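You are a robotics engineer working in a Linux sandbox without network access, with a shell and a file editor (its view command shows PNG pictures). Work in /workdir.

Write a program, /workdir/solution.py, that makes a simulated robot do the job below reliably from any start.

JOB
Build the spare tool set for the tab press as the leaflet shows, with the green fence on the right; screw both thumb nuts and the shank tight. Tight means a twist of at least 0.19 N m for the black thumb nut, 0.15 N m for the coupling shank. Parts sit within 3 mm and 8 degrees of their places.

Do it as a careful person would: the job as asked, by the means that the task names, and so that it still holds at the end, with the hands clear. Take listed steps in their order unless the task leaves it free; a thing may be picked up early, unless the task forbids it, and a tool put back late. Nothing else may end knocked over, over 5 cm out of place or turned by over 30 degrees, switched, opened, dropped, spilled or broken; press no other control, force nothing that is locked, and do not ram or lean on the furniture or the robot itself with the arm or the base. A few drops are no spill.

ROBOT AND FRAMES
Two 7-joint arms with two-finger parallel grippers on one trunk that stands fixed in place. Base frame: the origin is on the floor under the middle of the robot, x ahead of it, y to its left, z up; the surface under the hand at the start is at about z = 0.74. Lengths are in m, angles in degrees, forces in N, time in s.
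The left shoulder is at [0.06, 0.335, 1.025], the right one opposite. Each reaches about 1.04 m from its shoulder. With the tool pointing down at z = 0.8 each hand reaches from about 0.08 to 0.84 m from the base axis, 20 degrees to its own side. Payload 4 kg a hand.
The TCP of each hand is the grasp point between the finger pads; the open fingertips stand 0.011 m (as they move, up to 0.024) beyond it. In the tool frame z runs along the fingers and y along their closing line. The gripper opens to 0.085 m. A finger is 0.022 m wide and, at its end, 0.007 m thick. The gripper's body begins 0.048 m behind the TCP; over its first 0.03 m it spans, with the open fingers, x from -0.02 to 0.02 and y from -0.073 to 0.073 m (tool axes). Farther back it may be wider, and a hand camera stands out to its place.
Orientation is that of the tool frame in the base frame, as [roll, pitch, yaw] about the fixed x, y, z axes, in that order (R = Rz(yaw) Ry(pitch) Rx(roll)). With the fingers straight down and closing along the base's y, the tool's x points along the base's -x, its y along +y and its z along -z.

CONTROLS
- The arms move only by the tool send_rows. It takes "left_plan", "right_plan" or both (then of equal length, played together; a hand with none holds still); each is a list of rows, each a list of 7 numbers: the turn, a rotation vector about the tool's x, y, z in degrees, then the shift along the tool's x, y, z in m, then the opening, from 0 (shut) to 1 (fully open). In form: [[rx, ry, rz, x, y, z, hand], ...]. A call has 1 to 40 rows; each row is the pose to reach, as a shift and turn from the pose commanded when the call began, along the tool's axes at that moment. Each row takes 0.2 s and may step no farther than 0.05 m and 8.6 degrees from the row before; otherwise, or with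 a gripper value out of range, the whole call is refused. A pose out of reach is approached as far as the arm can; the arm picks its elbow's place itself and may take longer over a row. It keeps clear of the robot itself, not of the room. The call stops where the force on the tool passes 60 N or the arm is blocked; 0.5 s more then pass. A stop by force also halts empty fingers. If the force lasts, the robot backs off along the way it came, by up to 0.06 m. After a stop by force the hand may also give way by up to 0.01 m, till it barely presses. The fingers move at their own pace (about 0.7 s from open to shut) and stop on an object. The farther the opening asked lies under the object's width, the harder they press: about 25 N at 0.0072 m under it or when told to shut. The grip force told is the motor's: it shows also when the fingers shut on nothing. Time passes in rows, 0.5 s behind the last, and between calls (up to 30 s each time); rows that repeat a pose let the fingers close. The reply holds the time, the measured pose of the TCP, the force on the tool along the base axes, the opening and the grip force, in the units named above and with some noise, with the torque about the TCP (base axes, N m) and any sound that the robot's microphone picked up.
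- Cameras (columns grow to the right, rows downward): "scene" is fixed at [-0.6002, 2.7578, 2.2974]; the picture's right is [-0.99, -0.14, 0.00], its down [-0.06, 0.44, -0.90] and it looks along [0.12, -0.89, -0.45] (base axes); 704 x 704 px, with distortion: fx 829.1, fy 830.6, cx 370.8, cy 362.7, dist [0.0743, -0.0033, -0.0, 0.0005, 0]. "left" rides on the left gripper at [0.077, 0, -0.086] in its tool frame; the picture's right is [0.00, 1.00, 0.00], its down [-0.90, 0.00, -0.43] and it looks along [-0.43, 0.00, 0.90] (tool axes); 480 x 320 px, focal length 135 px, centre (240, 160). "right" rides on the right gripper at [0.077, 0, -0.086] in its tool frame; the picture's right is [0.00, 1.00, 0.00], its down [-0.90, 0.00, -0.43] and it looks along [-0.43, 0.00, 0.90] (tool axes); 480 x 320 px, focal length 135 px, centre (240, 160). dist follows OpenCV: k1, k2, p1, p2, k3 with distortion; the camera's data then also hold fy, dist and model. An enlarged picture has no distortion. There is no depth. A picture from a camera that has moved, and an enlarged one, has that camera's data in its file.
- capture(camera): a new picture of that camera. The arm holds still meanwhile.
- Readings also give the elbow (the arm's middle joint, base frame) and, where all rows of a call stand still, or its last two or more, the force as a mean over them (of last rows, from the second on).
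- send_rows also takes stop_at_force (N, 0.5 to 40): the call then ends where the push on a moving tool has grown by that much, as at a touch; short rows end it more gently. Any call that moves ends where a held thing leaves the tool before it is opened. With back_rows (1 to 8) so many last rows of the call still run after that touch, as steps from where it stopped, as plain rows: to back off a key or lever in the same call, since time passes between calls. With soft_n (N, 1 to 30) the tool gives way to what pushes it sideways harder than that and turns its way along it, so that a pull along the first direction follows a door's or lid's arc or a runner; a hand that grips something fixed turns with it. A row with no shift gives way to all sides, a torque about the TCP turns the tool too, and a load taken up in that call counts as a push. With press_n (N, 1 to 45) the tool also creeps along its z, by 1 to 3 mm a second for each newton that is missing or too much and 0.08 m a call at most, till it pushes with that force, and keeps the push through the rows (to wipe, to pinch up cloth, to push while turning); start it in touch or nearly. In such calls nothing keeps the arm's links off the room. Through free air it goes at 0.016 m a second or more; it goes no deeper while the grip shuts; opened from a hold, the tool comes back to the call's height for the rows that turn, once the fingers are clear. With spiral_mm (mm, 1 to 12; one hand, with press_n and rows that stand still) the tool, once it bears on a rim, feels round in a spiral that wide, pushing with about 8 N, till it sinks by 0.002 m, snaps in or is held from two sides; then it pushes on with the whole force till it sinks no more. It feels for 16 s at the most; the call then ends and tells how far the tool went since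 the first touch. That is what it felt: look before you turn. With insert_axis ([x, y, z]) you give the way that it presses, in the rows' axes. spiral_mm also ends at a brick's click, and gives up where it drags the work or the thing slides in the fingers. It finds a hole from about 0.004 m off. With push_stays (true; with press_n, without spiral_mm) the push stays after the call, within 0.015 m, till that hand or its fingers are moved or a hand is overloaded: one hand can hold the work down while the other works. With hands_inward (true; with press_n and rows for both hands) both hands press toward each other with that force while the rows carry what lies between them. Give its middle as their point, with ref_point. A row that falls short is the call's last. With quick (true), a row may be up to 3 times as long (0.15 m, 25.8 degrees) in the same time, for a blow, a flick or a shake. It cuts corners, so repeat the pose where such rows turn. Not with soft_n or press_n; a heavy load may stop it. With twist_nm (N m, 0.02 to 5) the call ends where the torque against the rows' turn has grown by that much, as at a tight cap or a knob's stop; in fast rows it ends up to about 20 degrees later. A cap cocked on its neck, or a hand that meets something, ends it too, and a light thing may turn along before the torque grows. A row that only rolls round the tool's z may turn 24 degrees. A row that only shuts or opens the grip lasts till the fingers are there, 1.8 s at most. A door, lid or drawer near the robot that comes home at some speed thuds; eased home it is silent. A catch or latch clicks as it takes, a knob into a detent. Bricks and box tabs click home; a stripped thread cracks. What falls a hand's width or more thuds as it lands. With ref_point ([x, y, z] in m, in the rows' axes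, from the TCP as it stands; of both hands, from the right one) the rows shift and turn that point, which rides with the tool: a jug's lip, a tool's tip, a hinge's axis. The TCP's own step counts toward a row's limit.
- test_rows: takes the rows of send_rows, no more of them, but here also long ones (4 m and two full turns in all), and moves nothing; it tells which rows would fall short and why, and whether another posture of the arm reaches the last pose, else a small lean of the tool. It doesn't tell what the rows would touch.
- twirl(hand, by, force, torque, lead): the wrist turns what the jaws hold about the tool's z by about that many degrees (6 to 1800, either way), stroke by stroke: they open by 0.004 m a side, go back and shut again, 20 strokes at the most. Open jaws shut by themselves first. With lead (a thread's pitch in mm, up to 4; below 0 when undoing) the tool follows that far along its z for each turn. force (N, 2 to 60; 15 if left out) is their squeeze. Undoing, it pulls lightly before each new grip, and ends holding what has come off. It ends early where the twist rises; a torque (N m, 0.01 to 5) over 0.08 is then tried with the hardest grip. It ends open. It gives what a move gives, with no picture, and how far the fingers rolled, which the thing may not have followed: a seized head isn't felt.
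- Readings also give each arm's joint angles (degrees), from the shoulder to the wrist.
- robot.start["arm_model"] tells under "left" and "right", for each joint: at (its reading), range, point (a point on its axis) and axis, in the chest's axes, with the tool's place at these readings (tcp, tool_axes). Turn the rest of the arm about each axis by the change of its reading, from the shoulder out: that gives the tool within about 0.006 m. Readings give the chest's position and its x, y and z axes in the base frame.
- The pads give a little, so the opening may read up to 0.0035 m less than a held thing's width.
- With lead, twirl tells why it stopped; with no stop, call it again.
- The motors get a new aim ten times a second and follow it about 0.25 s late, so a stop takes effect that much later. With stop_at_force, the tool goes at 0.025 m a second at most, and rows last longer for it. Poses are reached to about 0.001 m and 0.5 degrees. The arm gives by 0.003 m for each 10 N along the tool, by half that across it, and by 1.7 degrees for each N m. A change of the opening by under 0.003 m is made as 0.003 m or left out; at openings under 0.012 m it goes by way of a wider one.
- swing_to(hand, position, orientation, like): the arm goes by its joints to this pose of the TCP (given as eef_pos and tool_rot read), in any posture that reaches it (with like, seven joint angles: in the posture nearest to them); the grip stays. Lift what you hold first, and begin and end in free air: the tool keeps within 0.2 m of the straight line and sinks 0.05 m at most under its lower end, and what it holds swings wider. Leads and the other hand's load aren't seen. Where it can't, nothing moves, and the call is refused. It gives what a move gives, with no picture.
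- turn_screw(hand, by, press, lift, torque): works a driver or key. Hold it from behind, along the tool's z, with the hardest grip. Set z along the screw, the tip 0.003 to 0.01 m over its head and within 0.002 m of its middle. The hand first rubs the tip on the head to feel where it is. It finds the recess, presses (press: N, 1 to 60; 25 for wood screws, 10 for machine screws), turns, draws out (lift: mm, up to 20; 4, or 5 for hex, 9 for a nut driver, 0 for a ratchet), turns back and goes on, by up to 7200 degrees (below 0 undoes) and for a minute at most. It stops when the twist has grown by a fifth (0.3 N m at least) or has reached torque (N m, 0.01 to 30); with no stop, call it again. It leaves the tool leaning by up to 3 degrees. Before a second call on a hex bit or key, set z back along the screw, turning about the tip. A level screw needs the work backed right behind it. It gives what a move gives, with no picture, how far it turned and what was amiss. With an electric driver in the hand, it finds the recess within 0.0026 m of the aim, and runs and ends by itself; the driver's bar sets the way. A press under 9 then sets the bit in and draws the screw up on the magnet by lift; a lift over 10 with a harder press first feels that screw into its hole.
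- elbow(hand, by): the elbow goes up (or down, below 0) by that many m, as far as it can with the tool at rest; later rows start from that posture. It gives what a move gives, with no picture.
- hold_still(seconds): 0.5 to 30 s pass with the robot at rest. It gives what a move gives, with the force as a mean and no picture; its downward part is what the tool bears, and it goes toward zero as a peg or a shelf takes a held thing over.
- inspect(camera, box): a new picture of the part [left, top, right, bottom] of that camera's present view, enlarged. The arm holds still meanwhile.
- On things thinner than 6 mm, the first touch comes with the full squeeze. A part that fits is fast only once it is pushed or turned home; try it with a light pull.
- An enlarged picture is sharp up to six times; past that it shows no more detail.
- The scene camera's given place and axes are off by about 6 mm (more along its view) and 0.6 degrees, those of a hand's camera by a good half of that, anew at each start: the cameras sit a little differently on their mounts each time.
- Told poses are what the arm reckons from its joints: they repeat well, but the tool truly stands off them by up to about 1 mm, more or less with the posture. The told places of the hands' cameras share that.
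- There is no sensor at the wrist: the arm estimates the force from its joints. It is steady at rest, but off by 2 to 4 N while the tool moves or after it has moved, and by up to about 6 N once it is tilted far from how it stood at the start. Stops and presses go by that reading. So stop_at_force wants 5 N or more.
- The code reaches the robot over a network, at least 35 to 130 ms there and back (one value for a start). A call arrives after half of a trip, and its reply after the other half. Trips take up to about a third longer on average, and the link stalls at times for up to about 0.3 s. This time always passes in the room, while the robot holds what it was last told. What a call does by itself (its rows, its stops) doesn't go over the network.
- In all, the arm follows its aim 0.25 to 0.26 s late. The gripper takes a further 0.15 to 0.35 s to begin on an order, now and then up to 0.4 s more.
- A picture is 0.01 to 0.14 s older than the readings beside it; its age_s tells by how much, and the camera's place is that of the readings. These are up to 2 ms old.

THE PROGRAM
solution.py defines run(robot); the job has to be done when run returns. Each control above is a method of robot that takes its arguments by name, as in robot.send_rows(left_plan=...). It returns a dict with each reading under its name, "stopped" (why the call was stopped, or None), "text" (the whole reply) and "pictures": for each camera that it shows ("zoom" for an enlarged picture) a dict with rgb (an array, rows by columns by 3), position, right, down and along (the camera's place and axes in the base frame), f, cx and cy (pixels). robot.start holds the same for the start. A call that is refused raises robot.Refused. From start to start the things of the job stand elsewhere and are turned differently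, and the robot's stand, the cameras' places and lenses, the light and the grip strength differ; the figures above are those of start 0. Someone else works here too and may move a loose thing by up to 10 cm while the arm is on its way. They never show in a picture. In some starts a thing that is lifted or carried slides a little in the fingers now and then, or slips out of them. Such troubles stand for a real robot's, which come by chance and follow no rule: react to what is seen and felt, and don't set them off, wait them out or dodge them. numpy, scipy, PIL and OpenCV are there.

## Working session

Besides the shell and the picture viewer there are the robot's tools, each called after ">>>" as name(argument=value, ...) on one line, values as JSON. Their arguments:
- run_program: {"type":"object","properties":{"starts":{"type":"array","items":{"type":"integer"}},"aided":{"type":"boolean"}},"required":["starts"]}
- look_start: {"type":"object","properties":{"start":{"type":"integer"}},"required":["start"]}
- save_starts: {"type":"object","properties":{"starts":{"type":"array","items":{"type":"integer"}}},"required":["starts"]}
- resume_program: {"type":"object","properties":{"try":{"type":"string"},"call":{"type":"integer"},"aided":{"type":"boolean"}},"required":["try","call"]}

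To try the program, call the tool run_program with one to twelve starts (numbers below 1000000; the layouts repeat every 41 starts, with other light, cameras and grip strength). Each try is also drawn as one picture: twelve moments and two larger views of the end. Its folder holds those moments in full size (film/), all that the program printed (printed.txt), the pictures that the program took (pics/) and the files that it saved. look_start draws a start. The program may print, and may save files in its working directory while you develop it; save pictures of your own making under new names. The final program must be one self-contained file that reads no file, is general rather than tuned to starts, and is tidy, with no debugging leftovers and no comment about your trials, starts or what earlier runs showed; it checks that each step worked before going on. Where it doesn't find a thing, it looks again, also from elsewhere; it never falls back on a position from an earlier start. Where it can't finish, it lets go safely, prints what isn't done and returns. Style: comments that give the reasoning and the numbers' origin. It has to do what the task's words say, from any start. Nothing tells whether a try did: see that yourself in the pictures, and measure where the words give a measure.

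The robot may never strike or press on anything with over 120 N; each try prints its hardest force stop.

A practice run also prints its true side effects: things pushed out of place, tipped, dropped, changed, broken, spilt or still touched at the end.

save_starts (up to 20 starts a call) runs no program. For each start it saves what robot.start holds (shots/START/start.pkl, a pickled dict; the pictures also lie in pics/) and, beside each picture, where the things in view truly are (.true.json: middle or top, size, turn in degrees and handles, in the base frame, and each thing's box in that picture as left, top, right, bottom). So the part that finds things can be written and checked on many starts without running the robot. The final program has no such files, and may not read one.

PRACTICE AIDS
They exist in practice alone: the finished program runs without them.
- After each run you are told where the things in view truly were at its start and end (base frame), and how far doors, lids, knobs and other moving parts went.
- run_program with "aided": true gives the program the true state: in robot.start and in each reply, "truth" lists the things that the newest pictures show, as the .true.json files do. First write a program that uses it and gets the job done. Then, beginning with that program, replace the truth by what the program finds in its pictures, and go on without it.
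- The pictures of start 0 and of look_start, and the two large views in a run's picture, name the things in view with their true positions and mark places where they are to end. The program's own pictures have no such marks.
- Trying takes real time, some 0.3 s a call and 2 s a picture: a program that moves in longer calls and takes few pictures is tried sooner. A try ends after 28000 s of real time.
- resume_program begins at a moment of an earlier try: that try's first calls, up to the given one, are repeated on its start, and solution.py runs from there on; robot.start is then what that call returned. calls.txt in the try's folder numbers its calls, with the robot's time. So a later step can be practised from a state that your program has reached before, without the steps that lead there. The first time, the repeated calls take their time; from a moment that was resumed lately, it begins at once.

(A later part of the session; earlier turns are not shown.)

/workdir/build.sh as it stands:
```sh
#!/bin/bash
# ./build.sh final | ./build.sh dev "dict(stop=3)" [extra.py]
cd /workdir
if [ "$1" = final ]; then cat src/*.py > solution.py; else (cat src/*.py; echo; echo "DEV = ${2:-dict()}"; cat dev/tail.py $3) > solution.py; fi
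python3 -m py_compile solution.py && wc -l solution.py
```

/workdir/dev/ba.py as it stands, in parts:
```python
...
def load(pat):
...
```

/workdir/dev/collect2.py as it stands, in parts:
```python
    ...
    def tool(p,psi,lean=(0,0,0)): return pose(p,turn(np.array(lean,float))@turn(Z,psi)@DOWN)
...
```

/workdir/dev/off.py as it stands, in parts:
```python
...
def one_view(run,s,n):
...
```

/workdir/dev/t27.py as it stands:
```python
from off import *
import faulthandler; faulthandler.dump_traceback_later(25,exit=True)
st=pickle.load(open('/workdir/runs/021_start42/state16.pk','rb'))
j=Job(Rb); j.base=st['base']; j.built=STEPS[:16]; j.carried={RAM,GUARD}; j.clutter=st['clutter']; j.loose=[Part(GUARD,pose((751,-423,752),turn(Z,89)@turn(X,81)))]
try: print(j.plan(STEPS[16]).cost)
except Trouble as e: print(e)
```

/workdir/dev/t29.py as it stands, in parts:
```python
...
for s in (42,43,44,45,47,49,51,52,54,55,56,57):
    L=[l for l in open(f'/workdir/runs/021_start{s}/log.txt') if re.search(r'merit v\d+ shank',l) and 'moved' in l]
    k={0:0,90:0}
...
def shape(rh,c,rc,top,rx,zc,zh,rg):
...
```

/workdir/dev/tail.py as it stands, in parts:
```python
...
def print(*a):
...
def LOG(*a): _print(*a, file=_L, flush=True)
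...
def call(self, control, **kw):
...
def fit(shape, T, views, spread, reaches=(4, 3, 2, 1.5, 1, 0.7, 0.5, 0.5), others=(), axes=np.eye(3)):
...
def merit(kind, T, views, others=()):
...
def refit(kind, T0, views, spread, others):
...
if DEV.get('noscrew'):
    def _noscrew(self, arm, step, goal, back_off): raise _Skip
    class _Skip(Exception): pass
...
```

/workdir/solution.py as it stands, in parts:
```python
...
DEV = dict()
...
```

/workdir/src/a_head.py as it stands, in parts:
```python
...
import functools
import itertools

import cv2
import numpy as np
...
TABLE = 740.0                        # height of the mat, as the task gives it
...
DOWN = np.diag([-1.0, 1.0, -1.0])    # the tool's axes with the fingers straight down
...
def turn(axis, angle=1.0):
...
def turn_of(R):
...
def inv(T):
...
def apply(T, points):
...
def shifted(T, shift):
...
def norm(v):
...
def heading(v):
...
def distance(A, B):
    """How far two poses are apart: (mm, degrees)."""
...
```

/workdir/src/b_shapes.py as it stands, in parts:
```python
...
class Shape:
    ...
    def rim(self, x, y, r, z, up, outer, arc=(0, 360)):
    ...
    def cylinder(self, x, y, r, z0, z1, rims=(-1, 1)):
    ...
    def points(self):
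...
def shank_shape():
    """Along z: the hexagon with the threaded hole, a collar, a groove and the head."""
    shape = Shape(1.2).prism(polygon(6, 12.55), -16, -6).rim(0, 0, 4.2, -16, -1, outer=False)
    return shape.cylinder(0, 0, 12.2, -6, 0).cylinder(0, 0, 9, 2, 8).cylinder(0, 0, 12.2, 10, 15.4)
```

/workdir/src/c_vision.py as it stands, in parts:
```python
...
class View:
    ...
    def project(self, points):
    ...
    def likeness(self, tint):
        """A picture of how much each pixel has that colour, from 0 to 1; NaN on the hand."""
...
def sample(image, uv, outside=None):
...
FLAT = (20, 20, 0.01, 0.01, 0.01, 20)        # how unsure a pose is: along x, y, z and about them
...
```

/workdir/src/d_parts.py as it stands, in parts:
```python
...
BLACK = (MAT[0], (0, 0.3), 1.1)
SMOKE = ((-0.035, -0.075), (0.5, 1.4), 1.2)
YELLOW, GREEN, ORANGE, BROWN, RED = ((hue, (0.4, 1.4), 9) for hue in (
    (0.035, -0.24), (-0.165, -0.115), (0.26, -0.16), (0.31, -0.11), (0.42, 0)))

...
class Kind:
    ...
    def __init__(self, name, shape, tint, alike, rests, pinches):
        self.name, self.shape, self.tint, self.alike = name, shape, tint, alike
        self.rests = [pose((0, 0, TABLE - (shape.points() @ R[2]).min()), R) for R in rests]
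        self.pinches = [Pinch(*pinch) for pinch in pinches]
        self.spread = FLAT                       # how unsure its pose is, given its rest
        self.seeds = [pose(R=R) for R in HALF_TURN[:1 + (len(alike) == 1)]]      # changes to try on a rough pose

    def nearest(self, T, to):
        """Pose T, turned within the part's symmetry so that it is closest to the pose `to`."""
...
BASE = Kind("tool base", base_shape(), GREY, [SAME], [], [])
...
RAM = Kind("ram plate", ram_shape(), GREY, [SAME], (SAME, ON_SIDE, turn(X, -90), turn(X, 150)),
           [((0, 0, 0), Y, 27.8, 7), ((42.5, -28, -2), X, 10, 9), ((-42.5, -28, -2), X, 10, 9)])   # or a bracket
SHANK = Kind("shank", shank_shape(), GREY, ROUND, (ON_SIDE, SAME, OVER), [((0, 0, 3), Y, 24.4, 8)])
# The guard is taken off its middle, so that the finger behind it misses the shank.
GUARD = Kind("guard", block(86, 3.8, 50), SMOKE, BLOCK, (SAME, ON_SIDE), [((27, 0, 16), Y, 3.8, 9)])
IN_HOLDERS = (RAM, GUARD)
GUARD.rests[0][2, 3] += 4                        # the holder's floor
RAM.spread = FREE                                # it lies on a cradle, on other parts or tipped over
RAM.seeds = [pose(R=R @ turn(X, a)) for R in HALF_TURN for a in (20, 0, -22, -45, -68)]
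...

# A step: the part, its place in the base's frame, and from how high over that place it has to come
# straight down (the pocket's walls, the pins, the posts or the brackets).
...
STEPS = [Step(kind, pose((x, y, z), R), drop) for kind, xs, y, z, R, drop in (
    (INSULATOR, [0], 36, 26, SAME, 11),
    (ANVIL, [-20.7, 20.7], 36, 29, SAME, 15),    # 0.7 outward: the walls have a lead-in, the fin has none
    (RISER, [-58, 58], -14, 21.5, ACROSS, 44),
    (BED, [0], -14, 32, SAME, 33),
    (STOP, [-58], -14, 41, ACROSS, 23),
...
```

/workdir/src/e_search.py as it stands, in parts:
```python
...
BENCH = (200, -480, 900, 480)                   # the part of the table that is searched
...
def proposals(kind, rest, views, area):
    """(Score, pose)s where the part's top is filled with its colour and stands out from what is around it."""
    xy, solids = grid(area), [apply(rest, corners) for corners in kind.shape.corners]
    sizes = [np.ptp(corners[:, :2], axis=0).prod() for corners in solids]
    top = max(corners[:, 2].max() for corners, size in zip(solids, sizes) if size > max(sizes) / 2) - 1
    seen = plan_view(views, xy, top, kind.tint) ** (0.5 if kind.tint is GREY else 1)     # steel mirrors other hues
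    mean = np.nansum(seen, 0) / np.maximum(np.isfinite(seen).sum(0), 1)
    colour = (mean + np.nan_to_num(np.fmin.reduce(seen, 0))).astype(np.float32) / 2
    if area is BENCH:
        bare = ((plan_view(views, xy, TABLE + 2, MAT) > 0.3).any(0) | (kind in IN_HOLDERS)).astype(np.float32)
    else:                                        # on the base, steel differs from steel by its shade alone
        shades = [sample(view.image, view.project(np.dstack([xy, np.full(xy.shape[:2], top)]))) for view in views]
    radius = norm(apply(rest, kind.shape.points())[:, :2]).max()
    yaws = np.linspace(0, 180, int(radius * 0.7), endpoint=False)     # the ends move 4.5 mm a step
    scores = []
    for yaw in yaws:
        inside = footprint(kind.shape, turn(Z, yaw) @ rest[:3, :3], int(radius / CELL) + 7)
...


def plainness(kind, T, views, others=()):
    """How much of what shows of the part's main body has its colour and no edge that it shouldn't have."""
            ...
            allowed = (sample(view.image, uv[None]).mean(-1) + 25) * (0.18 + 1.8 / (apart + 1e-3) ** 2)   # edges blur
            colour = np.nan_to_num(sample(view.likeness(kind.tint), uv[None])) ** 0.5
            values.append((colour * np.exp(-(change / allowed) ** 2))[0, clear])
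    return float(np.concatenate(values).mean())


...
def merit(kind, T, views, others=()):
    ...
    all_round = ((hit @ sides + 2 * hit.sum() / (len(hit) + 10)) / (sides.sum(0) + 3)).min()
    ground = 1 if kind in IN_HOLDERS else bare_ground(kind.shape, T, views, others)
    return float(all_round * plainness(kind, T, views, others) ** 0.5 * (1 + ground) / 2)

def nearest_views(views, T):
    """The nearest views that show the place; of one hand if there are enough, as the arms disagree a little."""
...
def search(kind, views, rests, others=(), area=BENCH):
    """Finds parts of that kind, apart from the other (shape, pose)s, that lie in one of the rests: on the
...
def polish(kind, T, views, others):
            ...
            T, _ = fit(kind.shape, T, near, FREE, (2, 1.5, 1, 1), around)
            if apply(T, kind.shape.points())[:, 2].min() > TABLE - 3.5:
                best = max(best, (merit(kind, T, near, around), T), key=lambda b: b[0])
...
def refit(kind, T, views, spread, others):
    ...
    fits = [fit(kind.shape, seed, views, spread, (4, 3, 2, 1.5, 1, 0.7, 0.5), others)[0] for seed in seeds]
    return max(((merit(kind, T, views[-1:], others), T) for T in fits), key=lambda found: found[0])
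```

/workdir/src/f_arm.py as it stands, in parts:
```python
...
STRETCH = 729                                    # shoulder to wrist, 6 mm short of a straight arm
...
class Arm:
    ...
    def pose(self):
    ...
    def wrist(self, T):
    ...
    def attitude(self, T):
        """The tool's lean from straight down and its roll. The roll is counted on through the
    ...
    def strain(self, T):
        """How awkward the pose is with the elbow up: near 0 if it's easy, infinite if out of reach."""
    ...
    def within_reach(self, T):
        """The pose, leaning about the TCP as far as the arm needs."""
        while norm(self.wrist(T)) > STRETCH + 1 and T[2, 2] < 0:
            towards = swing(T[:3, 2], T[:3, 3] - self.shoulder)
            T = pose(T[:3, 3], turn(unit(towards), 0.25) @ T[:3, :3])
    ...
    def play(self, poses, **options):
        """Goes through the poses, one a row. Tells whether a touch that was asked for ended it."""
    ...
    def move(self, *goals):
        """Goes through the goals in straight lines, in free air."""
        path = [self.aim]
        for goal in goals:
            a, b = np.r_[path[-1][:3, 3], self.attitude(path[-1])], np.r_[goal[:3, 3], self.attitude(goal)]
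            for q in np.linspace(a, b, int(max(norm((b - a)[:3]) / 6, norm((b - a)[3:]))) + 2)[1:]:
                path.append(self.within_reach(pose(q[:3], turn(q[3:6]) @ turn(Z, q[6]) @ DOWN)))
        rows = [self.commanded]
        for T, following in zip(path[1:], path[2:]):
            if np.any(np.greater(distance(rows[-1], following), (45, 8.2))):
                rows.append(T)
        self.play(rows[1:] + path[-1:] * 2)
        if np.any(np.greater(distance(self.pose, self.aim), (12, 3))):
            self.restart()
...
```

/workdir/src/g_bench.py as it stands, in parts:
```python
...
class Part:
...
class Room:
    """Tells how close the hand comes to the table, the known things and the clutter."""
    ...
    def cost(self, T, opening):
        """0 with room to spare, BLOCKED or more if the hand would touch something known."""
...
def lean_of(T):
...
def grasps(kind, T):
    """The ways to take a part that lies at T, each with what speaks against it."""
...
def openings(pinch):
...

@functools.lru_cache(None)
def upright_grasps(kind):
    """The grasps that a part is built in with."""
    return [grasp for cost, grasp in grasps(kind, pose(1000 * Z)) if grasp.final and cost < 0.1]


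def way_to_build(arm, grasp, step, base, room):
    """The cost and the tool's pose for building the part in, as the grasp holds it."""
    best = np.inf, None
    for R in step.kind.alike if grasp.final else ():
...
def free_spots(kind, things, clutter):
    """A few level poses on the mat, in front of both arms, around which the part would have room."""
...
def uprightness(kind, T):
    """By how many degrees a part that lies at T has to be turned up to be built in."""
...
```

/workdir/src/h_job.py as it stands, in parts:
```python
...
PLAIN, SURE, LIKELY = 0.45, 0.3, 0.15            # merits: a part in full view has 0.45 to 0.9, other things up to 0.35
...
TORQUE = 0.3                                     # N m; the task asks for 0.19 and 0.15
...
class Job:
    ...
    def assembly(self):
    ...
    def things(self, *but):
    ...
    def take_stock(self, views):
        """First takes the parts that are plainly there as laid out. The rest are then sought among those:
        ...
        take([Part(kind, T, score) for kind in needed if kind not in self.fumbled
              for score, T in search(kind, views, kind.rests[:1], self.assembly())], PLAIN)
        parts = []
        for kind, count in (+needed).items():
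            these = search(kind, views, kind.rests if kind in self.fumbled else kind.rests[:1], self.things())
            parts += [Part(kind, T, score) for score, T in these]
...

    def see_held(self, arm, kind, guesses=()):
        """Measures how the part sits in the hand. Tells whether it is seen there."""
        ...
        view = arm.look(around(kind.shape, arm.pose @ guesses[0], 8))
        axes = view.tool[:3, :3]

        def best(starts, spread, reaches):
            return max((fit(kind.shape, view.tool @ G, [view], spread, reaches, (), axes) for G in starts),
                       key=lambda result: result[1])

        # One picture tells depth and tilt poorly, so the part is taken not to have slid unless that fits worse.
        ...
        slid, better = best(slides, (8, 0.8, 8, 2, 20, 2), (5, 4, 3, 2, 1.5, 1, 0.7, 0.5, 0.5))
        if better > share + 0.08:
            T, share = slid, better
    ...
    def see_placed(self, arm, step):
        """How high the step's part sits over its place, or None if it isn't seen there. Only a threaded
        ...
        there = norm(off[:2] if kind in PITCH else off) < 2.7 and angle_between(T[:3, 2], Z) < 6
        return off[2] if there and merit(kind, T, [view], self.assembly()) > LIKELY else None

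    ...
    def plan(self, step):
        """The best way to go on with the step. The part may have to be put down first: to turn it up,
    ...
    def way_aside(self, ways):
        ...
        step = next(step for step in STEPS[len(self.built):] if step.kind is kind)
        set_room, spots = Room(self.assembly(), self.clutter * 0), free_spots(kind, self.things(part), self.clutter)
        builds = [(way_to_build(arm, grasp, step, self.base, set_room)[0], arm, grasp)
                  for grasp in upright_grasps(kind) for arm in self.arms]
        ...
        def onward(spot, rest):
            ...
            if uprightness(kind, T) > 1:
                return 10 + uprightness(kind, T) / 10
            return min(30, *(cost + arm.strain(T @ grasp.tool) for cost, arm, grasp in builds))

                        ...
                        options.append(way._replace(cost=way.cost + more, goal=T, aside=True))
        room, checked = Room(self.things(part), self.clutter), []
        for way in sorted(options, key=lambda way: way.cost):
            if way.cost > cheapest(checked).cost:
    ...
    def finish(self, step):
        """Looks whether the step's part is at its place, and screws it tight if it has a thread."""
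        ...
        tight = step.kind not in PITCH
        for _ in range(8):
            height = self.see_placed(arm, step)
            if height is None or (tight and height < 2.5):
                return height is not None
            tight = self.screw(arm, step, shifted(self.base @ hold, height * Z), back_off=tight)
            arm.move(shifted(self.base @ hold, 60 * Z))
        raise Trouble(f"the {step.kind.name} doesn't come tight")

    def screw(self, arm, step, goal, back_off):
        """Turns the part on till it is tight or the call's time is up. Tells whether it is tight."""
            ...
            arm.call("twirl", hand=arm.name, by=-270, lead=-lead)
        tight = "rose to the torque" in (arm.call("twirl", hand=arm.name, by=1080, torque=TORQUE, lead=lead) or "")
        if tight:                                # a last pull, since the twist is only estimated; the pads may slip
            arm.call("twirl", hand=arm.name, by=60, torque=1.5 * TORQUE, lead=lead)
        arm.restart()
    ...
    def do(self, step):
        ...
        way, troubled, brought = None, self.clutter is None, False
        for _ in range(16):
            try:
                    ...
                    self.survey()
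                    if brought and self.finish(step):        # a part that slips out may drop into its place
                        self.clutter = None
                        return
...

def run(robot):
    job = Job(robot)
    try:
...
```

```bash
cd /workdir; cp -r src src_old3; python3 - <<'EOF'
def sub(p,*pairs):
    s=open(p).read()
    for a,b in zip(pairs[::2],pairs[1::2]):
        assert s.count(a)==1,(p,a,s.count(a)); s=s.replace(a,b)
    open(p,'w').write(s)
sub('src/a_head.py','import itertools\n','import itertools\nimport re\n')
sub('src/b_shapes.py','''a collar, a groove and the head."""''','''a collar, a groove and the head with its chamfer."""''',
'''    return shape.cylinder(0, 0, 12.2, -6, 0).cylinder(0, 0, 9, 2, 8).cylinder(0, 0, 12.2, 10, 15.4)
''','''    shape.cylinder(0, 0, 12.55, -6, 0).cylinder(0, 0, 9, 2, 8).cylinder(0, 0, 12, 10, 15.2, rims=(-1,))
    return shape.rim(0, 0, 11.3, 15.9, 1, outer=False)
''')
sub('src/d_parts.py',"[((0, 0, 3), Y, 24.4, 8)]","[((0, 0, 3), Y, 24.8, 8)]",
"GUARD.rests[0][2, 3] += 4                        # the holder's floor\n","GUARD.sought.insert(0, shifted(GUARD.rests[0], 4 * Z))       # on its holder's floor\n",
"        self.pinches = [Pinch","        self.sought = list(self.rests)\n        self.pinches = [Pinch")
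sub('src/f_arm.py','''        while norm(self.wrist(T)) > STRETCH + 1 and T[2, 2] < 0:
            towards''','''        for _ in range(240):
            if norm(self.wrist(T)) <= STRETCH + 1:
                break
            towards''',
'''        path = [self.aim]
        for goal in goals:
            a, b = np.r_[path[-1][:3, 3], self.attitude(path[-1])], np.r_[goal[:3, 3], self.attitude(goal)]
            for q in np.linspace(a, b, int(max(norm((b - a)[:3]) / 6, norm((b - a)[3:]))) + 2)[1:]:
                path.append(self.within_reach(pose(q[:3], turn(q[3:6]) @ turn(Z, q[6]) @ DOWN)))
        rows = [self.commanded]
        for T, following in zip(path[1:], path[2:]):
            if np.any(np.greater(distance(rows[-1], following), (45, 8.2))):
                rows.append(T)
        self.play(rows[1:] + path[-1:] * 2)
''','''        rows, path = [self.commanded], [self.aim]
        for goal in goals:
            a, b = np.r_[path[-1][:3, 3], self.attitude(path[-1])], np.r_[goal[:3, 3], self.attitude(goal)]
            path = [self.within_reach(pose(q[:3], turn(q[3:6]) @ turn(Z, q[6]) @ DOWN))
                    for q in np.linspace(a, b, int(max(norm((b - a)[:3]) / 6, norm((b - a)[3:]))) + 2)[1:]]
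            for T, following in zip(path, path[1:]):
                if np.any(np.greater(distance(rows[-1], following), (45, 8.2))):
                    rows.append(T)
            rows += path[-1:] * 2                # the arm lags, and would cut the corner
        self.play(rows[1:])
''')
sub('src/e_search.py','''    return max(((merit(kind, T, views[-1:], others), T) for T in fits), key=lambda found: found[0])
''','''    score, best = max(((merit(kind, F, views[-1:], others), F) for F in fits), key=lambda found: found[0])
    return score, kind.nearest(best, T)          # a grasp that was planned for T still holds
''')
sub('src/h_job.py',"search(kind, views, kind.rests[:1], self.assembly())","search(kind, views, kind.sought[:1], self.assembly())",
"kind.rests if kind in self.fumbled else kind.rests[:1]","kind.sought if kind in self.fumbled else kind.sought[:1]",
'''            return max((fit(kind.shape, view.tool @ G, [view], spread, reaches, (), axes) for G in starts),
                       key=lambda result: result[1])
''','''            fits = [fit(kind.shape, view.tool @ G, [view], spread, reaches, (), axes) for G in starts]
            return max(fits, key=lambda result: result[1] - (result[0][2, 3] > highest))
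''',
'''        axes = view.tool[:3, :3]
''','''        axes, highest = view.tool[:3, :3], max((view.tool @ G)[2, 3] for G in guesses) + 2    # nothing slides up
''',
"        if better > share + 0.08:","        if better > share + 0.08 and slid[2, 3] < highest:",
"merit(kind, T, [view], self.assembly()) > LIKELY else None","merit(kind, T, [view], self.assembly()) > 0.25 else None",
'''        for _ in range(8):
            height = self.see_placed(arm, step)
            if height is None or (tight and height < 2.5):
                return height is not None
            tight = self.screw(arm, step, shifted(self.base @ hold, height * Z), back_off=tight)
''','''        for calls in range(8):
            height = self.see_placed(arm, step)
            # Six calls make ten turns, more than the thread has: then the hardest grip slides on a tight part.
            if height is None or ((tight or calls > 5) and height < 2.5):
                return height is not None
            tight = self.screw(arm, step, shifted(self.base @ hold, height * Z), back_off=tight, hard=height < 2.5)
''',
"def screw(self, arm, step, goal, back_off):","def screw(self, arm, step, goal, back_off, hard):",
'''        tight = "rose to the torque" in (arm.call("twirl", hand=arm.name, by=1080, torque=TORQUE, lead=lead) or "")
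''','''        stopped = arm.call("twirl", hand=arm.name, by=1080, force=60 if hard else 15, torque=TORQUE, lead=lead) or ""
        slip = re.search(r"at about ([\\d.]+) N m", stopped)           # the pads may slip before that torque
        tight = "rose to the torque" in stopped or bool(slip and float(slip[1]) > 0.23)
''',
'by=60, torque=1.5 * TORQUE','by=60, force=60, torque=1.5 * TORQUE',
'''                    if brought and self.finish(step):        # a part that slips out may drop into its place
''','''                    needed = sum(later.kind is step.kind for later in STEPS[len(self.built):])
                    seen = sum(part.kind is step.kind and part.merit > PLAIN for part in self.loose)
                    if brought and seen < needed and self.finish(step):      # it may have dropped into its place
''',
"for _ in range(16):","for _ in range(14):")
sub('dev/tail.py',"def _noscrew(self, arm, step, goal, back_off): raise _Skip","def _noscrew(self, arm, step, goal, back_off, hard): raise _Skip",
"def run(robot):\n    try:","def _alarm(*a): raise RuntimeError('watchdog')\ndef run(robot):\n    import signal\n    try: signal.signal(signal.SIGALRM, _alarm); signal.alarm(DEV.get('limit', 4500))\n    except Exception as e: LOG('no watchdog', e)\n    try:")
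EOF
grep -n "while" src/*.py
cd dev; python3 t27.py 2>&1 | head -3; cat >> off.py <<'EOF'
def run_views(run,s,first,count=16):
    d=f'/workdir/runs/{run}_start{s}'; ns=sorted(int(re.findall(r'v(\d+)',f)[-1]) for f in glob.glob(d+'/v*.pkl')); M={}; V=[]
    st=pickle.load(open(sorted(glob.glob(d+'/state*.pk'))[-1],'rb')); M=dict(zip(('left','right'),st['mounts']))
    for n in [n for n in ns if n>=first][:count]:
        v=one_view(run,s,n); v.mount=M[v.hand]; V.append(v)
    return V
KINDS={k.name:k for k in list(globals().values()) if isinstance(k,Kind)}
def job_at(run,s,step):
    st=pickle.load(open(f'/workdir/runs/{run}_start{s}/state{step:02d}.pk','rb')); j=Job(Rb); j.base=st['base']; j.built=STEPS[:step]; j.clutter=st['clutter']; j.loose=[Part(KINDS[n],T) for n,T in st['loose']]; j.carried={KINDS[n] for n in st['carried']}
    for a,sh in zip(j.arms,st['shoulders']): a.shoulder=sh; a.parked=True
    return j
def show(w): return f"{w.part.kind.name} c{w.cost:.1f} aside={int(w.aside)} from {w.part.T[:3,3].round(0)} {w.arm.name[0]} {w.arm.attitude(w.part.T@w.grasp.tool).round(0)} to {w.goal[:3,3].round(0)} {w.arm.attitude(w.goal).round(0)}"
EOF
cat > t30.py <<'EOF'
from off import *
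for s in map(int,sys.argv[1:]):
    j=job_at('021',s,15)
    if j.clutter is None:
        V=run_views('021',s,540); j.views_of_base=lambda a:V[:1]; j.take_stock(V)
    print('==',s)
    for i in range(4):
        t=time.time(); w=j.plan(STEPS[15]); print(f'{time.time()-t:.0f}s',show(w),'yaw %.0f'%heading(w.part.T[:3,2]))
        if not w.aside: break
        j.loose.remove(w.part); j.loose.append(Part(w.part.kind,w.goal@inv(w.grasp.settled)))
EOF
python3 t30.py 42 43 44 45 47 49 51 52 54 55 56 57
```

```text
src/f_arm.py:132:        while poses:
src/f_arm.py:185:        while ways[-1] < length:
18.238272414270547
== 42
2s shank c6.9 aside=1 from [ 670. -315.  752.] r [-11. -44.   0. 166.] to [446.  13. 773.] [-43. -12.   0. 285.] yaw 166
5s shank c0.5 aside=0 from [450.  -0. 756.] r [ -0.  -0.   0. 225.] to [621. -45. 851.] [  0.   0.  -0. 120.] yaw 114
== 43
1s shank c22.0 aside=1 from [ 724. -290.  752.] r [  0.  -0.   0. 219.] to [490. -43. 769.] [ -0.   0.   0. 270.] yaw -141
2s shank c8.7 aside=1 from [490. -40. 753.] r [45.  0. -0. 90.] to [477. -44. 773.] [ 12. -43.   0. 195.] yaw -90
5s shank c0.8 aside=0 from [490. -40. 756.] l [  0.  -0.   0. 105.] to [344.  89. 851.] [-0.  0.  0. 99.] yaw -123
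== 44
1s shank c22.5 aside=1 from [ 773. -183.  753.] r [ -3. -15.   0. 169.] to [530. -41. 768.] [ 15.  -0.   0. 270.] yaw -11
1s shank c22.0 aside=1 from [530. -40. 753.] r [  0.  -0.   0. 270.] to [530. -37. 769.] [ -0.  -0.   0. 270.] yaw 90
2s shank c22.0 aside=1 from [530. -40. 753.] r [ -0.  -0.   0. 270.] to [530. -37. 769.] [ -0.  -0.   0. 270.] yaw 90
2s shank c22.0 aside=1 from [530. -40. 753.] r [ -0.  -0.   0. 270.] to [530. -37. 769.] [ -0.  -0.   0. 270.] yaw 90
== 45
2s shank c7.6 aside=1 from [ 469. -328.  752.] r [-41.  18.   0. 246.] to [386.  13. 773.] [-43. -12.   0. 105.] yaw 66
6s shank c0.5 aside=0 from [390.  -0. 756.] l [ -0.   0.   0. 195.] to [551.  15. 851.] [-0. -0.  0. 99.] yaw 47
== 47
2s shank c7.7 aside=1 from [653. -72. 752.] r [ -9. -59.   0. 172.] to [453.  10. 778.] [-29.   8.   0. 255.] yaw 172
5s shank c0.5 aside=0 from [450.   0. 756.] l [ 0.  0. -0. 45.] to [605. 122. 851.] [ 0. -0.  0. 61.] yaw -75
== 49
1s shank c8.4 aside=1 from [ 714. -165.  752.] r [ 15. -44.   0. 220.] to [466. -10. 778.] [ 22.  39.  -0. 150.] yaw -146
5s shank c0.5 aside=0 from [450.   0. 756.] l [ 0. -0.  0. 75.] to [630. 117. 850.] [ -0.   0.   0. 118.] yaw -168
== 51
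1s shank c7.8 aside=1 from [ 730. -189.  752.] r [ 20. -22.   0.  42.] to [446. -15. 768.] [ 58. -16.   0. 255.] yaw -138
5s shank c0.5 aside=0 from [450.   0. 756.] r [  0.  -0.   0. 165.] to [616. -18. 851.] [  0.   0.  -0. 125.] yaw -113
== 52
1s shank c22.0 aside=1 from [638. -22. 752.] r [ -0.   0.   0. 200.] to [430. -17. 769.] [ -0.  -0.   0. 270.] yaw 20
2s shank c7.4 aside=1 from [430. -20. 753.] r [-30.  -0.   0. 270.] to [426. -35. 768.] [ 58. -16.   0. 255.] yaw 90
5s shank c0.6 aside=0 from [430. -20. 756.] l [  0.  -0.   0. 165.] to [579. 124. 851.] [-0. -0.  0. 61.] yaw -113
== 54
2s shank c7.4 aside=1 from [334.   1. 752.] l [ 38.  25.  -0. 123.] to [406.  13. 773.] [-43. -12.   0. 105.] yaw -57
5s shank c0.5 aside=0 from [410.  -0. 756.] l [ -0.   0.   0. 195.] to [576. 102. 851.] [ 0.  0. -0. 92.] yaw 47
== 55
2s shank c8.1 aside=1 from [ 634. -182.  752.] l [-29. -52.   0. 151.] to [453. -10. 777.] [ 29.   8.  -0. 105.] yaw 151
5s shank c0.5 aside=0 from [450.   0. 756.] l [ -0.   0.   0. 225.] to [539.  77. 850.] [ -0.  -0.   0. 199.] yaw 61
== 56
2s shank c10.0 aside=1 from [ 470. -245.  752.] l [ 13. -43.   0. 196.] to [406. -73. 773.] [ 43. -12.   0.  75.] yaw -164
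5s shank c0.9 aside=0 from [410. -60. 756.] l [  0.   0.  -0. 165.] to [398.  67. 851.] [ 0.  0. -0. 69.] yaw -26
== 57
2s shank c7.5 aside=1 from [ 430. -138.  752.] r [-41. -18.   0. 293.] to [437.  -4. 773.] [ 12. -43.   0. 195.] yaw 113
5s shank c0.5 aside=0 from [450.   0. 756.] l [  0.  -0.   0. 135.] to [630.  15. 850.] [-0.  0.  0. 44.] yaw -123
```

```bash
cd /workdir; cat > dev/sub.py <<'EOF'
def sub(p,*pairs):
    s=open('/workdir/'+p).read()
    for a,b in zip(pairs[::2],pairs[1::2]):
        assert s.count(a)==1,(p,a,s.count(a)); s=s.replace(a,b)
    open('/workdir/'+p,'w').write(s)
EOF
cd dev; python3 - <<'EOF'
from sub import sub
sub('src/g_bench.py','''def way_to_build(''','''@functools.lru_cache(None)
def turning_grasps(kind, rest):
    """The grasps that lean by 45 degrees towards the top of a part in that rest, so that they can turn it up."""
    T = kind.rests[rest]
    return [grasp for _, grasp in grasps(kind, T) if abs(lean_of(T @ grasp.tool) - 45) < 8 and abs((T @ grasp.tool)[2, 1]) < 0.1
            and min(lean_of(pose(R=R) @ grasp.tool) for R in kind.alike) < uprightness(kind, T) - 30]


def way_to_build(''')
sub('src/h_job.py','''                return 10 + uprightness(kind, T) / 10
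''','''                tools = [(T @ grasp.tool, openings(grasp.pinch)[1]) for grasp in turning_grasps(kind, rest)[:12]]
                costs = [min(arm.strain(tool) for arm in self.arms) + room.cost(tool, width) for tool, width in tools]
                return 10 + uprightness(kind, T) / 10 + min([10] + costs)
''','''        room, checked = Room(self.things(part), self.clutter), []
''','''        checked = []
''','''        set_room, spots = Room(self.assembly(), self.clutter * 0), free_spots(kind, self.things(part), self.clutter)
''','''        room, set_room = Room(self.things(part), self.clutter), Room(self.assembly(), self.clutter * 0)
        spots = free_spots(kind, self.things(part), self.clutter)
''')
EOF
python3 t30.py 43 44 52; cat > t31.py <<'EOF'
from off import *
for k in KINDS.values():
    print(k.name,[(round(uprightness(k,T)),len(turning_grasps(k,i))) for i,T in enumerate(k.rests)] if k is not BASE else '')
EOF
python3 t31.py | tr '\n' ';'
```

```text
== 43
2s shank c22.4 aside=1 from [ 724. -290.  752.] r [  0.  -0.   0. 219.] to [487. -42. 769.] [ -0.   0.   0. 210.] yaw -141
3s shank c9.5 aside=1 from [490. -40. 753.] l [ 30. -52.   0. 210.] to [487. -50. 777.] [29. -8.  0. 75.] yaw -150
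5s shank c0.8 aside=0 from [490. -40. 756.] l [ -0.   0.   0. 165.] to [344.  89. 851.] [-0.  0.  0. 99.] yaw 80
== 44
2s shank c23.0 aside=1 from [ 773. -183.  753.] r [ -3. -15.   0. 169.] to [529. -39. 768.] [ -7. -13.   0. 150.] yaw -11
2s shank c7.8 aside=1 from [530. -40. 753.] r [ 22.  39.  -0. 150.] to [520. -50. 773.] [ 32. -32.   0. 225.] yaw -30
5s shank c0.8 aside=0 from [530. -40. 756.] l [ -0.  -0.   0. 135.] to [561. 119. 851.] [ -0.   0.   0. 264.] yaw 120
== 52
2s shank c22.2 aside=1 from [638. -22. 752.] r [ -0.   0.   0. 200.] to [430. -17. 769.] [ -0.  -0.   0. 270.] yaw 20
2s shank c7.4 aside=1 from [430. -20. 753.] r [-30.  -0.   0. 270.] to [426. -35. 768.] [ 58. -16.   0. 255.] yaw 90
6s shank c0.6 aside=0 from [430. -20. 756.] l [  0.  -0.   0. 165.] to [579. 124. 851.] [-0. -0.  0. 61.] yaw -113
tool base ;insulator [(0, 0), (90, 12), (156, 6)];anvil [(0, 0), (90, 48), (90, 12)];riser bar [(0, 0), (90, 32)];bed [(0, 0)];end stop [(0, 0), (90, 32)];side fence [(0, 0), (90, 32)];slotted clamp [(0, 0), (90, 32)];thumb nut [(0, 0), (180, 0), (90, 6)];sleeve [(0, 0), (90, 24)];ram plate [(0, 0), (90, 0), (90, 12), (150, 0)];shank [(90, 6), (0, 0), (180, 144)];guard [(0, 0), (90, 0)];
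```

```bash
cd /workdir/dev; python3 - <<'EOF'
from sub import sub
sub('src/g_bench.py','''    """The grasps that lean by 45 degrees towards the top of a part in that rest, so that they can turn it up."""
    T = kind.rests[rest]
    return [grasp for _, grasp in grasps(kind, T) if abs(lean_of(T @ grasp.tool) - 45) < 8 and abs((T @ grasp.tool)[2, 1]) < 0.1
            and min(lean_of(pose(R=R) @ grasp.tool) for R in kind.alike) < uprightness(kind, T) - 30]
''','''    """Some grasps that lean towards the top of a part in that rest, so that they can turn it up."""
    T = kind.rests[rest]
    found = [grasp for _, grasp in grasps(kind, T) if lean_of(T @ grasp.tool) < 50 and abs((T @ grasp.tool)[2, 1]) < 0.1
             and min(lean_of(pose(R=R) @ grasp.tool) for R in kind.alike) < uprightness(kind, T) - 28]
    return found[::len(found) // 14 + 1]
''')
sub('src/h_job.py','turning_grasps(kind, rest)[:12]]','turning_grasps(kind, rest)]')
EOF
python3 t31.py | tr '\n' ';'; cat > t32.py <<'EOF'
from off import *
# guard on the mat
for s,first in ((42,541),(47,579),(52,823),(54,568)):
    j=job_at('021',s,16); V=run_views('021',s,first,22); j.views_of_base=lambda a:V[16:]; j.fumbled.add(GUARD); j.carried.add(GUARD); t=time.time(); j.take_stock(V[:16])
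    print(s,f'{time.time()-t:.0f}s',[(p.T[:3,3].round(0),round(heading(p.T[:3,0])),round(uprightness(GUARD,p.T)),round(p.merit,2)) for p in j.loose])
# close looks
v=one_view('021',42,539); print('guard',refit(GUARD,pose((450,0,765),turn(Z,90)),[v],GUARD.spread,[])[0])
for s,n,p in ((55,494,(449.4,-0.2,756)),(52,543,(429.1,-24.1,756)),(51,547,(447.7,-7,756)),(45,568,(389.6,.8,756)),(45,571,(389.6,.8,756))):
    v=one_view('021',s,n); print(s,n,[round(refit(SHANK,pose(p,turn(Z,a)),[v],FLAT,[])[0],2) for a in (0,20,40)])
EOF
python3 t32.py
```

```text
tool base ;insulator [(0, 0), (90, 12), (156, 6)];anvil [(0, 0), (90, 14), (90, 12)];riser bar [(0, 0), (90, 14)];bed [(0, 0)];end stop [(0, 0), (90, 14)];side fence [(0, 0), (90, 14)];slotted clamp [(0, 0), (90, 14)];thumb nut [(0, 0), (180, 12), (90, 12)];sleeve [(0, 0), (90, 12)];ram plate [(0, 0), (90, 0), (90, 12), (150, 12)];shank [(90, 12), (0, 0), (180, 14)];guard [(0, 0), (90, 0)];42 31s [(array([ 833., -421.,  885.]), 159, 30, 0.28)]
47 32s []
52 31s [(array([450., -19., 765.]), 120, 0, 0.32)]
54 31s [(array([ 810., -433.,  778.]), 68, 2, 0.19)]
guard 0.635269618111087
55 494 [0.7, 0.71, 0.71]
52 543 [0.6, 0.6, 0.58]
51 547 [0.73, 0.73, 0.73]
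45 568 [0.8, 0.8, 0.79]
45 571 [0.57, 0.59, 0.59]
```

```bash
cd /workdir/dev; cat > t33.py <<'EOF'
from off import *
ims=[]
for s,first,p,yaw in ((42,541,(450,0,765),90),(47,579,(450,-1,765),90),(54,568,(426,-17,765),-60),(52,823,(449,-20,765),120)):
    j=job_at('021',s,16); V=run_views('021',s,first); T=pose(p,turn(Z,yaw)); near=nearest_views(V,T)
    F,sh=fit(GUARD.shape,T,near,FLAT,(2,1.5,1,1)); P=sorted(proposals(GUARD,GUARD.rests[0],V,BENCH),key=lambda p:-p[0])
    print(s,'share %.2f merit %.2f plain %.2f'%(sh,merit(GUARD,F,near,j.assembly()),plainness(GUARD,F,near)),[(round(float(a),2),b[:2,3].round()) for a,b in P[:4]],[(i,round(float(a),2)) for i,(a,b) in enumerate(P) if norm((b-T)[:2,3])<15])
    for v in near[:3]:
        c=tuple(map(float,v.project(T[:3,3]))); a=cv2.getRectSubPix(np.ascontiguousarray(v.rgb[:,:,::-1]),(110,110),c); b=cv2.getRectSubPix(np.nan_to_num(v.likeness(SMOKE))*255,(110,110),c)
        ims.append(cv2.resize(np.hstack([a,np.dstack([b]*3).astype(np.uint8)]),None,fx=2,fy=2,interpolation=cv2.INTER_CUBIC))
cv2.imwrite('/tmp/v.png',np.vstack([np.hstack(ims[i:i+3]) for i in range(0,12,3)]))
EOF
python3 t33.py
```

```text
42 share 0.57 merit 0.10 plain 0.04 [(0.37, array([ 880., -192.])), (0.31, array([449.,   0.])), (0.21, array([ 796., -376.])), (0.19, array([ 764., -376.]))] [(1, 0.31)]
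47 share 0.70 merit 0.13 plain 0.04 [(0.38, array([880., -32.])), (0.32, array([450.,   0.])), (0.29, array([880.,  -9.])), (0.25, array([648., 429.]))] [(1, 0.32)]
54 share 0.80 merit 0.12 plain 0.03 [(0.22, array([832.,   9.])), (0.22, array([832.,  20.])), (0.21, array([683., 472.])), (0.21, array([672., 472.]))] [(11, 0.19)]
52 share 0.85 merit 0.32 plain 0.14 [(0.38, array([450., -21.])), (0.27, array([832., -39.])), (0.27, array([832., -20.])), (0.21, array([808., 102.]))] [(0, 0.38)]Traceback (most recent call last):
  File "/workdir/dev/t33.py", line 10, in <module>
    cv2.imwrite('/tmp/v.png',np.vstack([np.hstack(ims[i:i+3]) for i in range(0,12,3)]))
                                        ~~~~~~~~~^^^^^^^^^^^^
    return _nx.concatenate(arrs, 1, dtype=dtype, casting=casting)
           ~~~~~~~~~~~~~~~^^^^^^^^^^^^^^^^^^^^^^^^^^^^^^^^^^^^^^^
ValueError: need at least one array to concatenate
```

View /tmp/v.png

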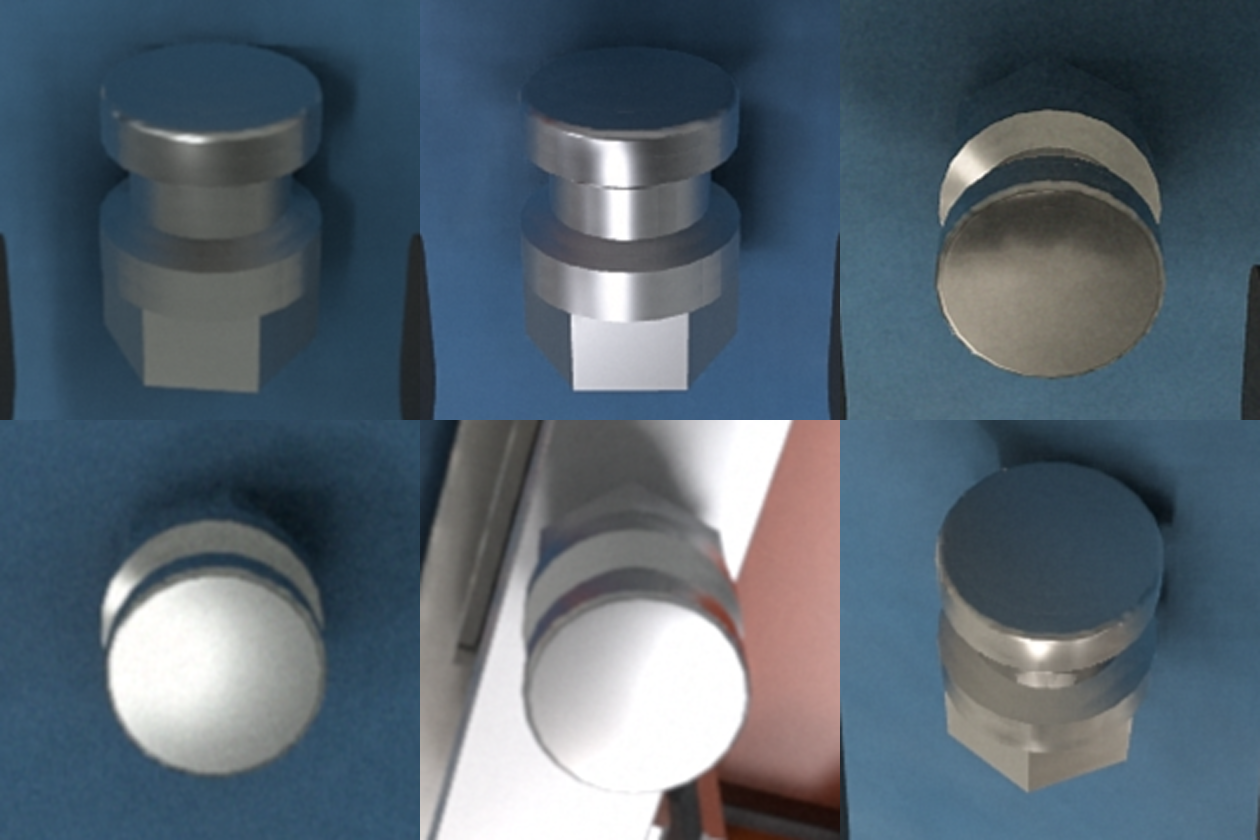

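```bash
cd /workdir/dev; sed -i 's/for v in near\[:3\]:/for v in (near*3)[:3]:/' t33.py; cat >> t33.py <<'EOF'
def chroma(v,P):
    rgb=v.image+3; mat=rgb[(rgb[...,1]>1.25*rgb[...,0])&(rgb[...,2]>1.1*rgb[...,1])]; rgb=rgb/np.median(mat,0)*(.67,1,1.27); c=sample(rgb.astype(np.float32),v.project(P)[None])[0]; c=np.median(c,0); return np.r_[(c[::2]-c[1])/c.sum(),c.mean()].round(3).tolist()
face=np.array([(x,0,z) for x in range(-30,31,10) for z in range(-10,16,5)],float)
for s,first,p,yaw in ((42,541,(450,0,765),90),(47,579,(450,-1,765),90),(54,568,(426,-17,765),-60),(52,823,(449,-20,765),120),(42,0,(778,151,769),-87),(47,0,(774.5,336.4,769),-72),(54,0,(725,370,769),-98),(52,0,(741,307,769),-104)):
    V=run_views('021',s,first); T=pose(p,turn(Z,yaw)); print(s,first,[chroma(v,apply(T,face)) for v in nearest_views(V,T)[:3]])
EOF
python3 t33.py | tail -8
```

```text
42 541 [[-0.09200000017881393, 0.01600000075995922, 0.4830000102519989], [-0.08799999952316284, 0.02199999988079071, 0.5649999976158142]]
47 579 [[-0.08100000023841858, 0.008999999612569809, 0.5019999742507935], [-0.0860000029206276, 0.014000000432133675, 0.6299999952316284]]
54 568 [[-0.09099999815225601, 0.01600000075995922, 0.5609999895095825], [-0.041999999433755875, 0.004999999888241291, 0.8209999799728394]]
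52 823 [[-0.03500000014901161, -0.03500000014901161, 0.8349999785423279], [-0.08699999749660492, -0.004999999888241291, 0.5009999871253967]]
42 0 [[-0.003000000026077032, -0.03799999877810478, 1.097000002861023], [-0.03999999910593033, -0.061000000685453415, 0.6209999918937683], [-0.0010000000474974513, -0.03099999949336052, 1.25]]
47 0 [[0.0, -0.03999999910593033, 0.9829999804496765], [-0.02500000037252903, -0.05999999865889549, 0.6110000014305115]]
54 0 [[-0.03500000014901161, -0.06499999761581421, 0.7160000205039978], [-0.014000000432133675, -0.04600000008940697, 0.9380000233650208]]
52 0 [[-0.012000000104308128, -0.052000001072883606, 0.9380000233650208], [-0.01899999938905239, -0.05400000140070915, 0.8379999995231628], [-0.02800000086426735, -0.057999998331069946, 0.777999997138977]]
```

View /tmp/v.png

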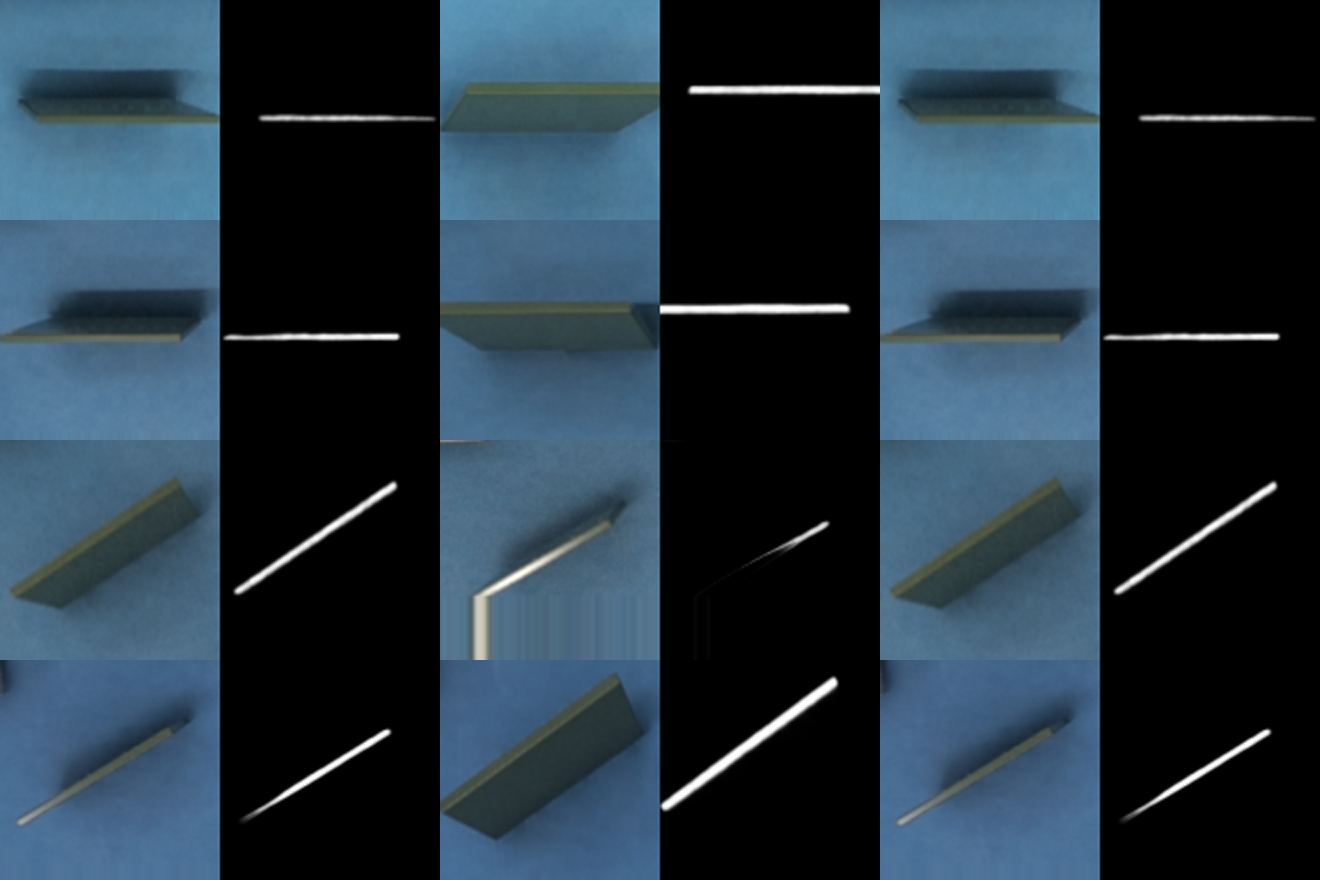

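```bash
cd /workdir/dev; python3 - <<'EOF'
from sub import sub
sub('src/d_parts.py','''SMOKE = ((-0.035, -0.075), (0.5, 1.4), 1.2)
''','''SMOKE = ((-0.035, -0.075), (0.5, 1.4), 1.2)
SMOKY_MAT = ((-0.085, 0), (0.6, 1.2), 0.9)       # the mat as the guard's faces mirror it
''','''IN_HOLDERS = (RAM, GUARD)
''','','''# A step: the part''','''

def in_holder(kind, T):
    return kind is RAM or (kind is GUARD and T[2, 3] > TABLE + 27)


# A step: the part''')
sub('src/e_search.py',"| (kind in IN_HOLDERS))","| in_holder(kind, rest))","1 if kind in IN_HOLDERS else","1 if in_holder(kind, T) else",
'''            colour = np.nan_to_num(sample(view.likeness(kind.tint), uv[None])) ** 0.5
''','''            tints = (SMOKE, SMOKY_MAT) if kind is GUARD else [kind.tint]
            colour = np.nan_to_num(np.max([sample(view.likeness(tint), uv[None]) for tint in tints], 0)) ** 0.5
''',"if apply(T, kind.shape.points())[:, 2].min() > TABLE - 3.5:","if -3.5 < apply(T, kind.shape.points())[:, 2].min() - TABLE < 80:")
EOF
sed -i 's/^\n\n\ndef in_holder/\n\ndef in_holder/' ../src/d_parts.py; python3 t32.py | head -5; cat > t34.py <<'EOF'
from off import *
# in-hand refits: (start, view, kind)
for s in (42,45,47,49,51,52,54,55,56,57):
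    lines=open(f'/workdir/runs/021_start{s}/log.txt').read().split('\n'); j=job_at('021',s,15); done=0
    for i,l in enumerate(lines):
        m=re.search(r'merit v(\d+) guard ([\d.]+) at \[(.*)\] up 0 moved',l)
        if not m or float(m[2])<0.3: continue
        n=int(m[1]); rest='\n'.join(lines[i+1:i+25]); 
        if 'merit v' in rest.split('see_held')[0] or 'see_held' not in rest: continue
        pre=rest.split('see_held')[0]; vh=int(re.findall(r'fit v(\d+)',pre)[-1]); p=np.array(m[3].split(),float)
        v0=one_view('021',s,n); T=max((fit(GUARD.shape,pose(p,turn(Z,a)),[v0],FLAT) for a in range(0,180,6)),key=lambda r:r[1])[0]
        mm=re.findall(r'p=\[(.*?)\] att=\[(.*?)\] w=[34]\.',pre)[0]; q=np.array(mm[1].split(),float); tool=pose(np.array(mm[0].split(),float),turn(q[:3])@turn(Z,q[3])@DOWN)
        G=inv(tool)@T; G=pose(G[:3,3]*(1,0,1),GUARD.nearest(pose(R=turn(Y,-heading(G[[0,2],0]))),G)[:3,:3]) if 0 else G
        v=one_view('021',s,vh)
        class A: holding=True; load=(GUARD.shape,G); pose=v.tool; look=staticmethod(lambda p:v)
        ok=j.see_held(A,GUARD); print(s,vh,ok,(A.load[1]-G)[:3,3].round(1),turn_of(A.load[1][:3,:3]@G[:3,:3].T).round(1), '| was', re.sub(' +',' ',rest.split('see_held')[1].split('\n')[0][33:]))
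EOF
python3 t34.py
```

```text
42 33s [(array([450.,   0., 765.]), 90, 0, 0.41)]
47 6s [(array([450.,  -0., 765.]), 90, 0, 0.55)]
52 5s [(array([450., -19., 765.]), 120, 0, 0.81)]
54 5s [(array([426., -18., 765.]), 120, 0, 0.6)]
guard 0.635269618111087
42 533 True [ 0.1  0.2 -0. ] [-0.2 -0.1  0.2] | was [ 0.12 -0.16 0.28] [ 0.03 -0.11 0.1 ] True
45 618 True [ 0.2 -0.4 -0.1] [-0.  -0.  -0.6] | was [ 2.57 -2.04 -0.89] [ 9.99 6.17 -1.06] True
47 573 True [ 0.6  0.3 -0.6] [0.  2.5 0.6] | was [-0.83 -0.13 -0.53] [0.07 2.45 0.11] True
49 513 True [-0.3 -0.1  0.1] [-0.1 -0.   0.5] | was [-0.12 -0.11 0.13] [-0.11 -0.01 0.15] True
51 905 True [0.9 0.1 0. ] [-0.3  0.2  0. ] | was [0.55 0.12 0.13] [-0.08 0.07 0.11] True
52 795 True [ 0.8  0.7 -0. ] [ 0.1 -0.  -0.3] | was [ 2.92 -1.12 -24.11] [-1.26 6.97 0.09] True
54 535 True [-0.6  0.2  0. ] [ 0.1 -0.  -0.3] | was [ 9.7 -0.7 -17.03] [-0.24 16.25 -0.06] True
56 624 True [-0.6 -0.   0.3] [ 0.  -0.   0.2] | was [ 2.3 0.41 -3.36] [-1.09 4.99 0.64] True
57 609 True [ 1.4  1.1 -0.3] [ 0.1 -0.  -0.3] | was [ 1.59 -1.08 -2.84] [ 5.14 5.86 -0.43] True
```

```bash
cd /workdir; cd dev; timeout 500 python3 t9.py 3 13 2>&1 | tail -6 | cut -c1-200; cd ..; ./build.sh dev "dict(limit=4200)"
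```

```text
3: stock 41s n=17 min 0.18; 9 plate c3a; 15 shank c23a; 15 shank c7a 87s
13: stock 45s n=17 min 0.30; 5 plate c3a; 15 shank c7a 86s
1850 solution.py
```

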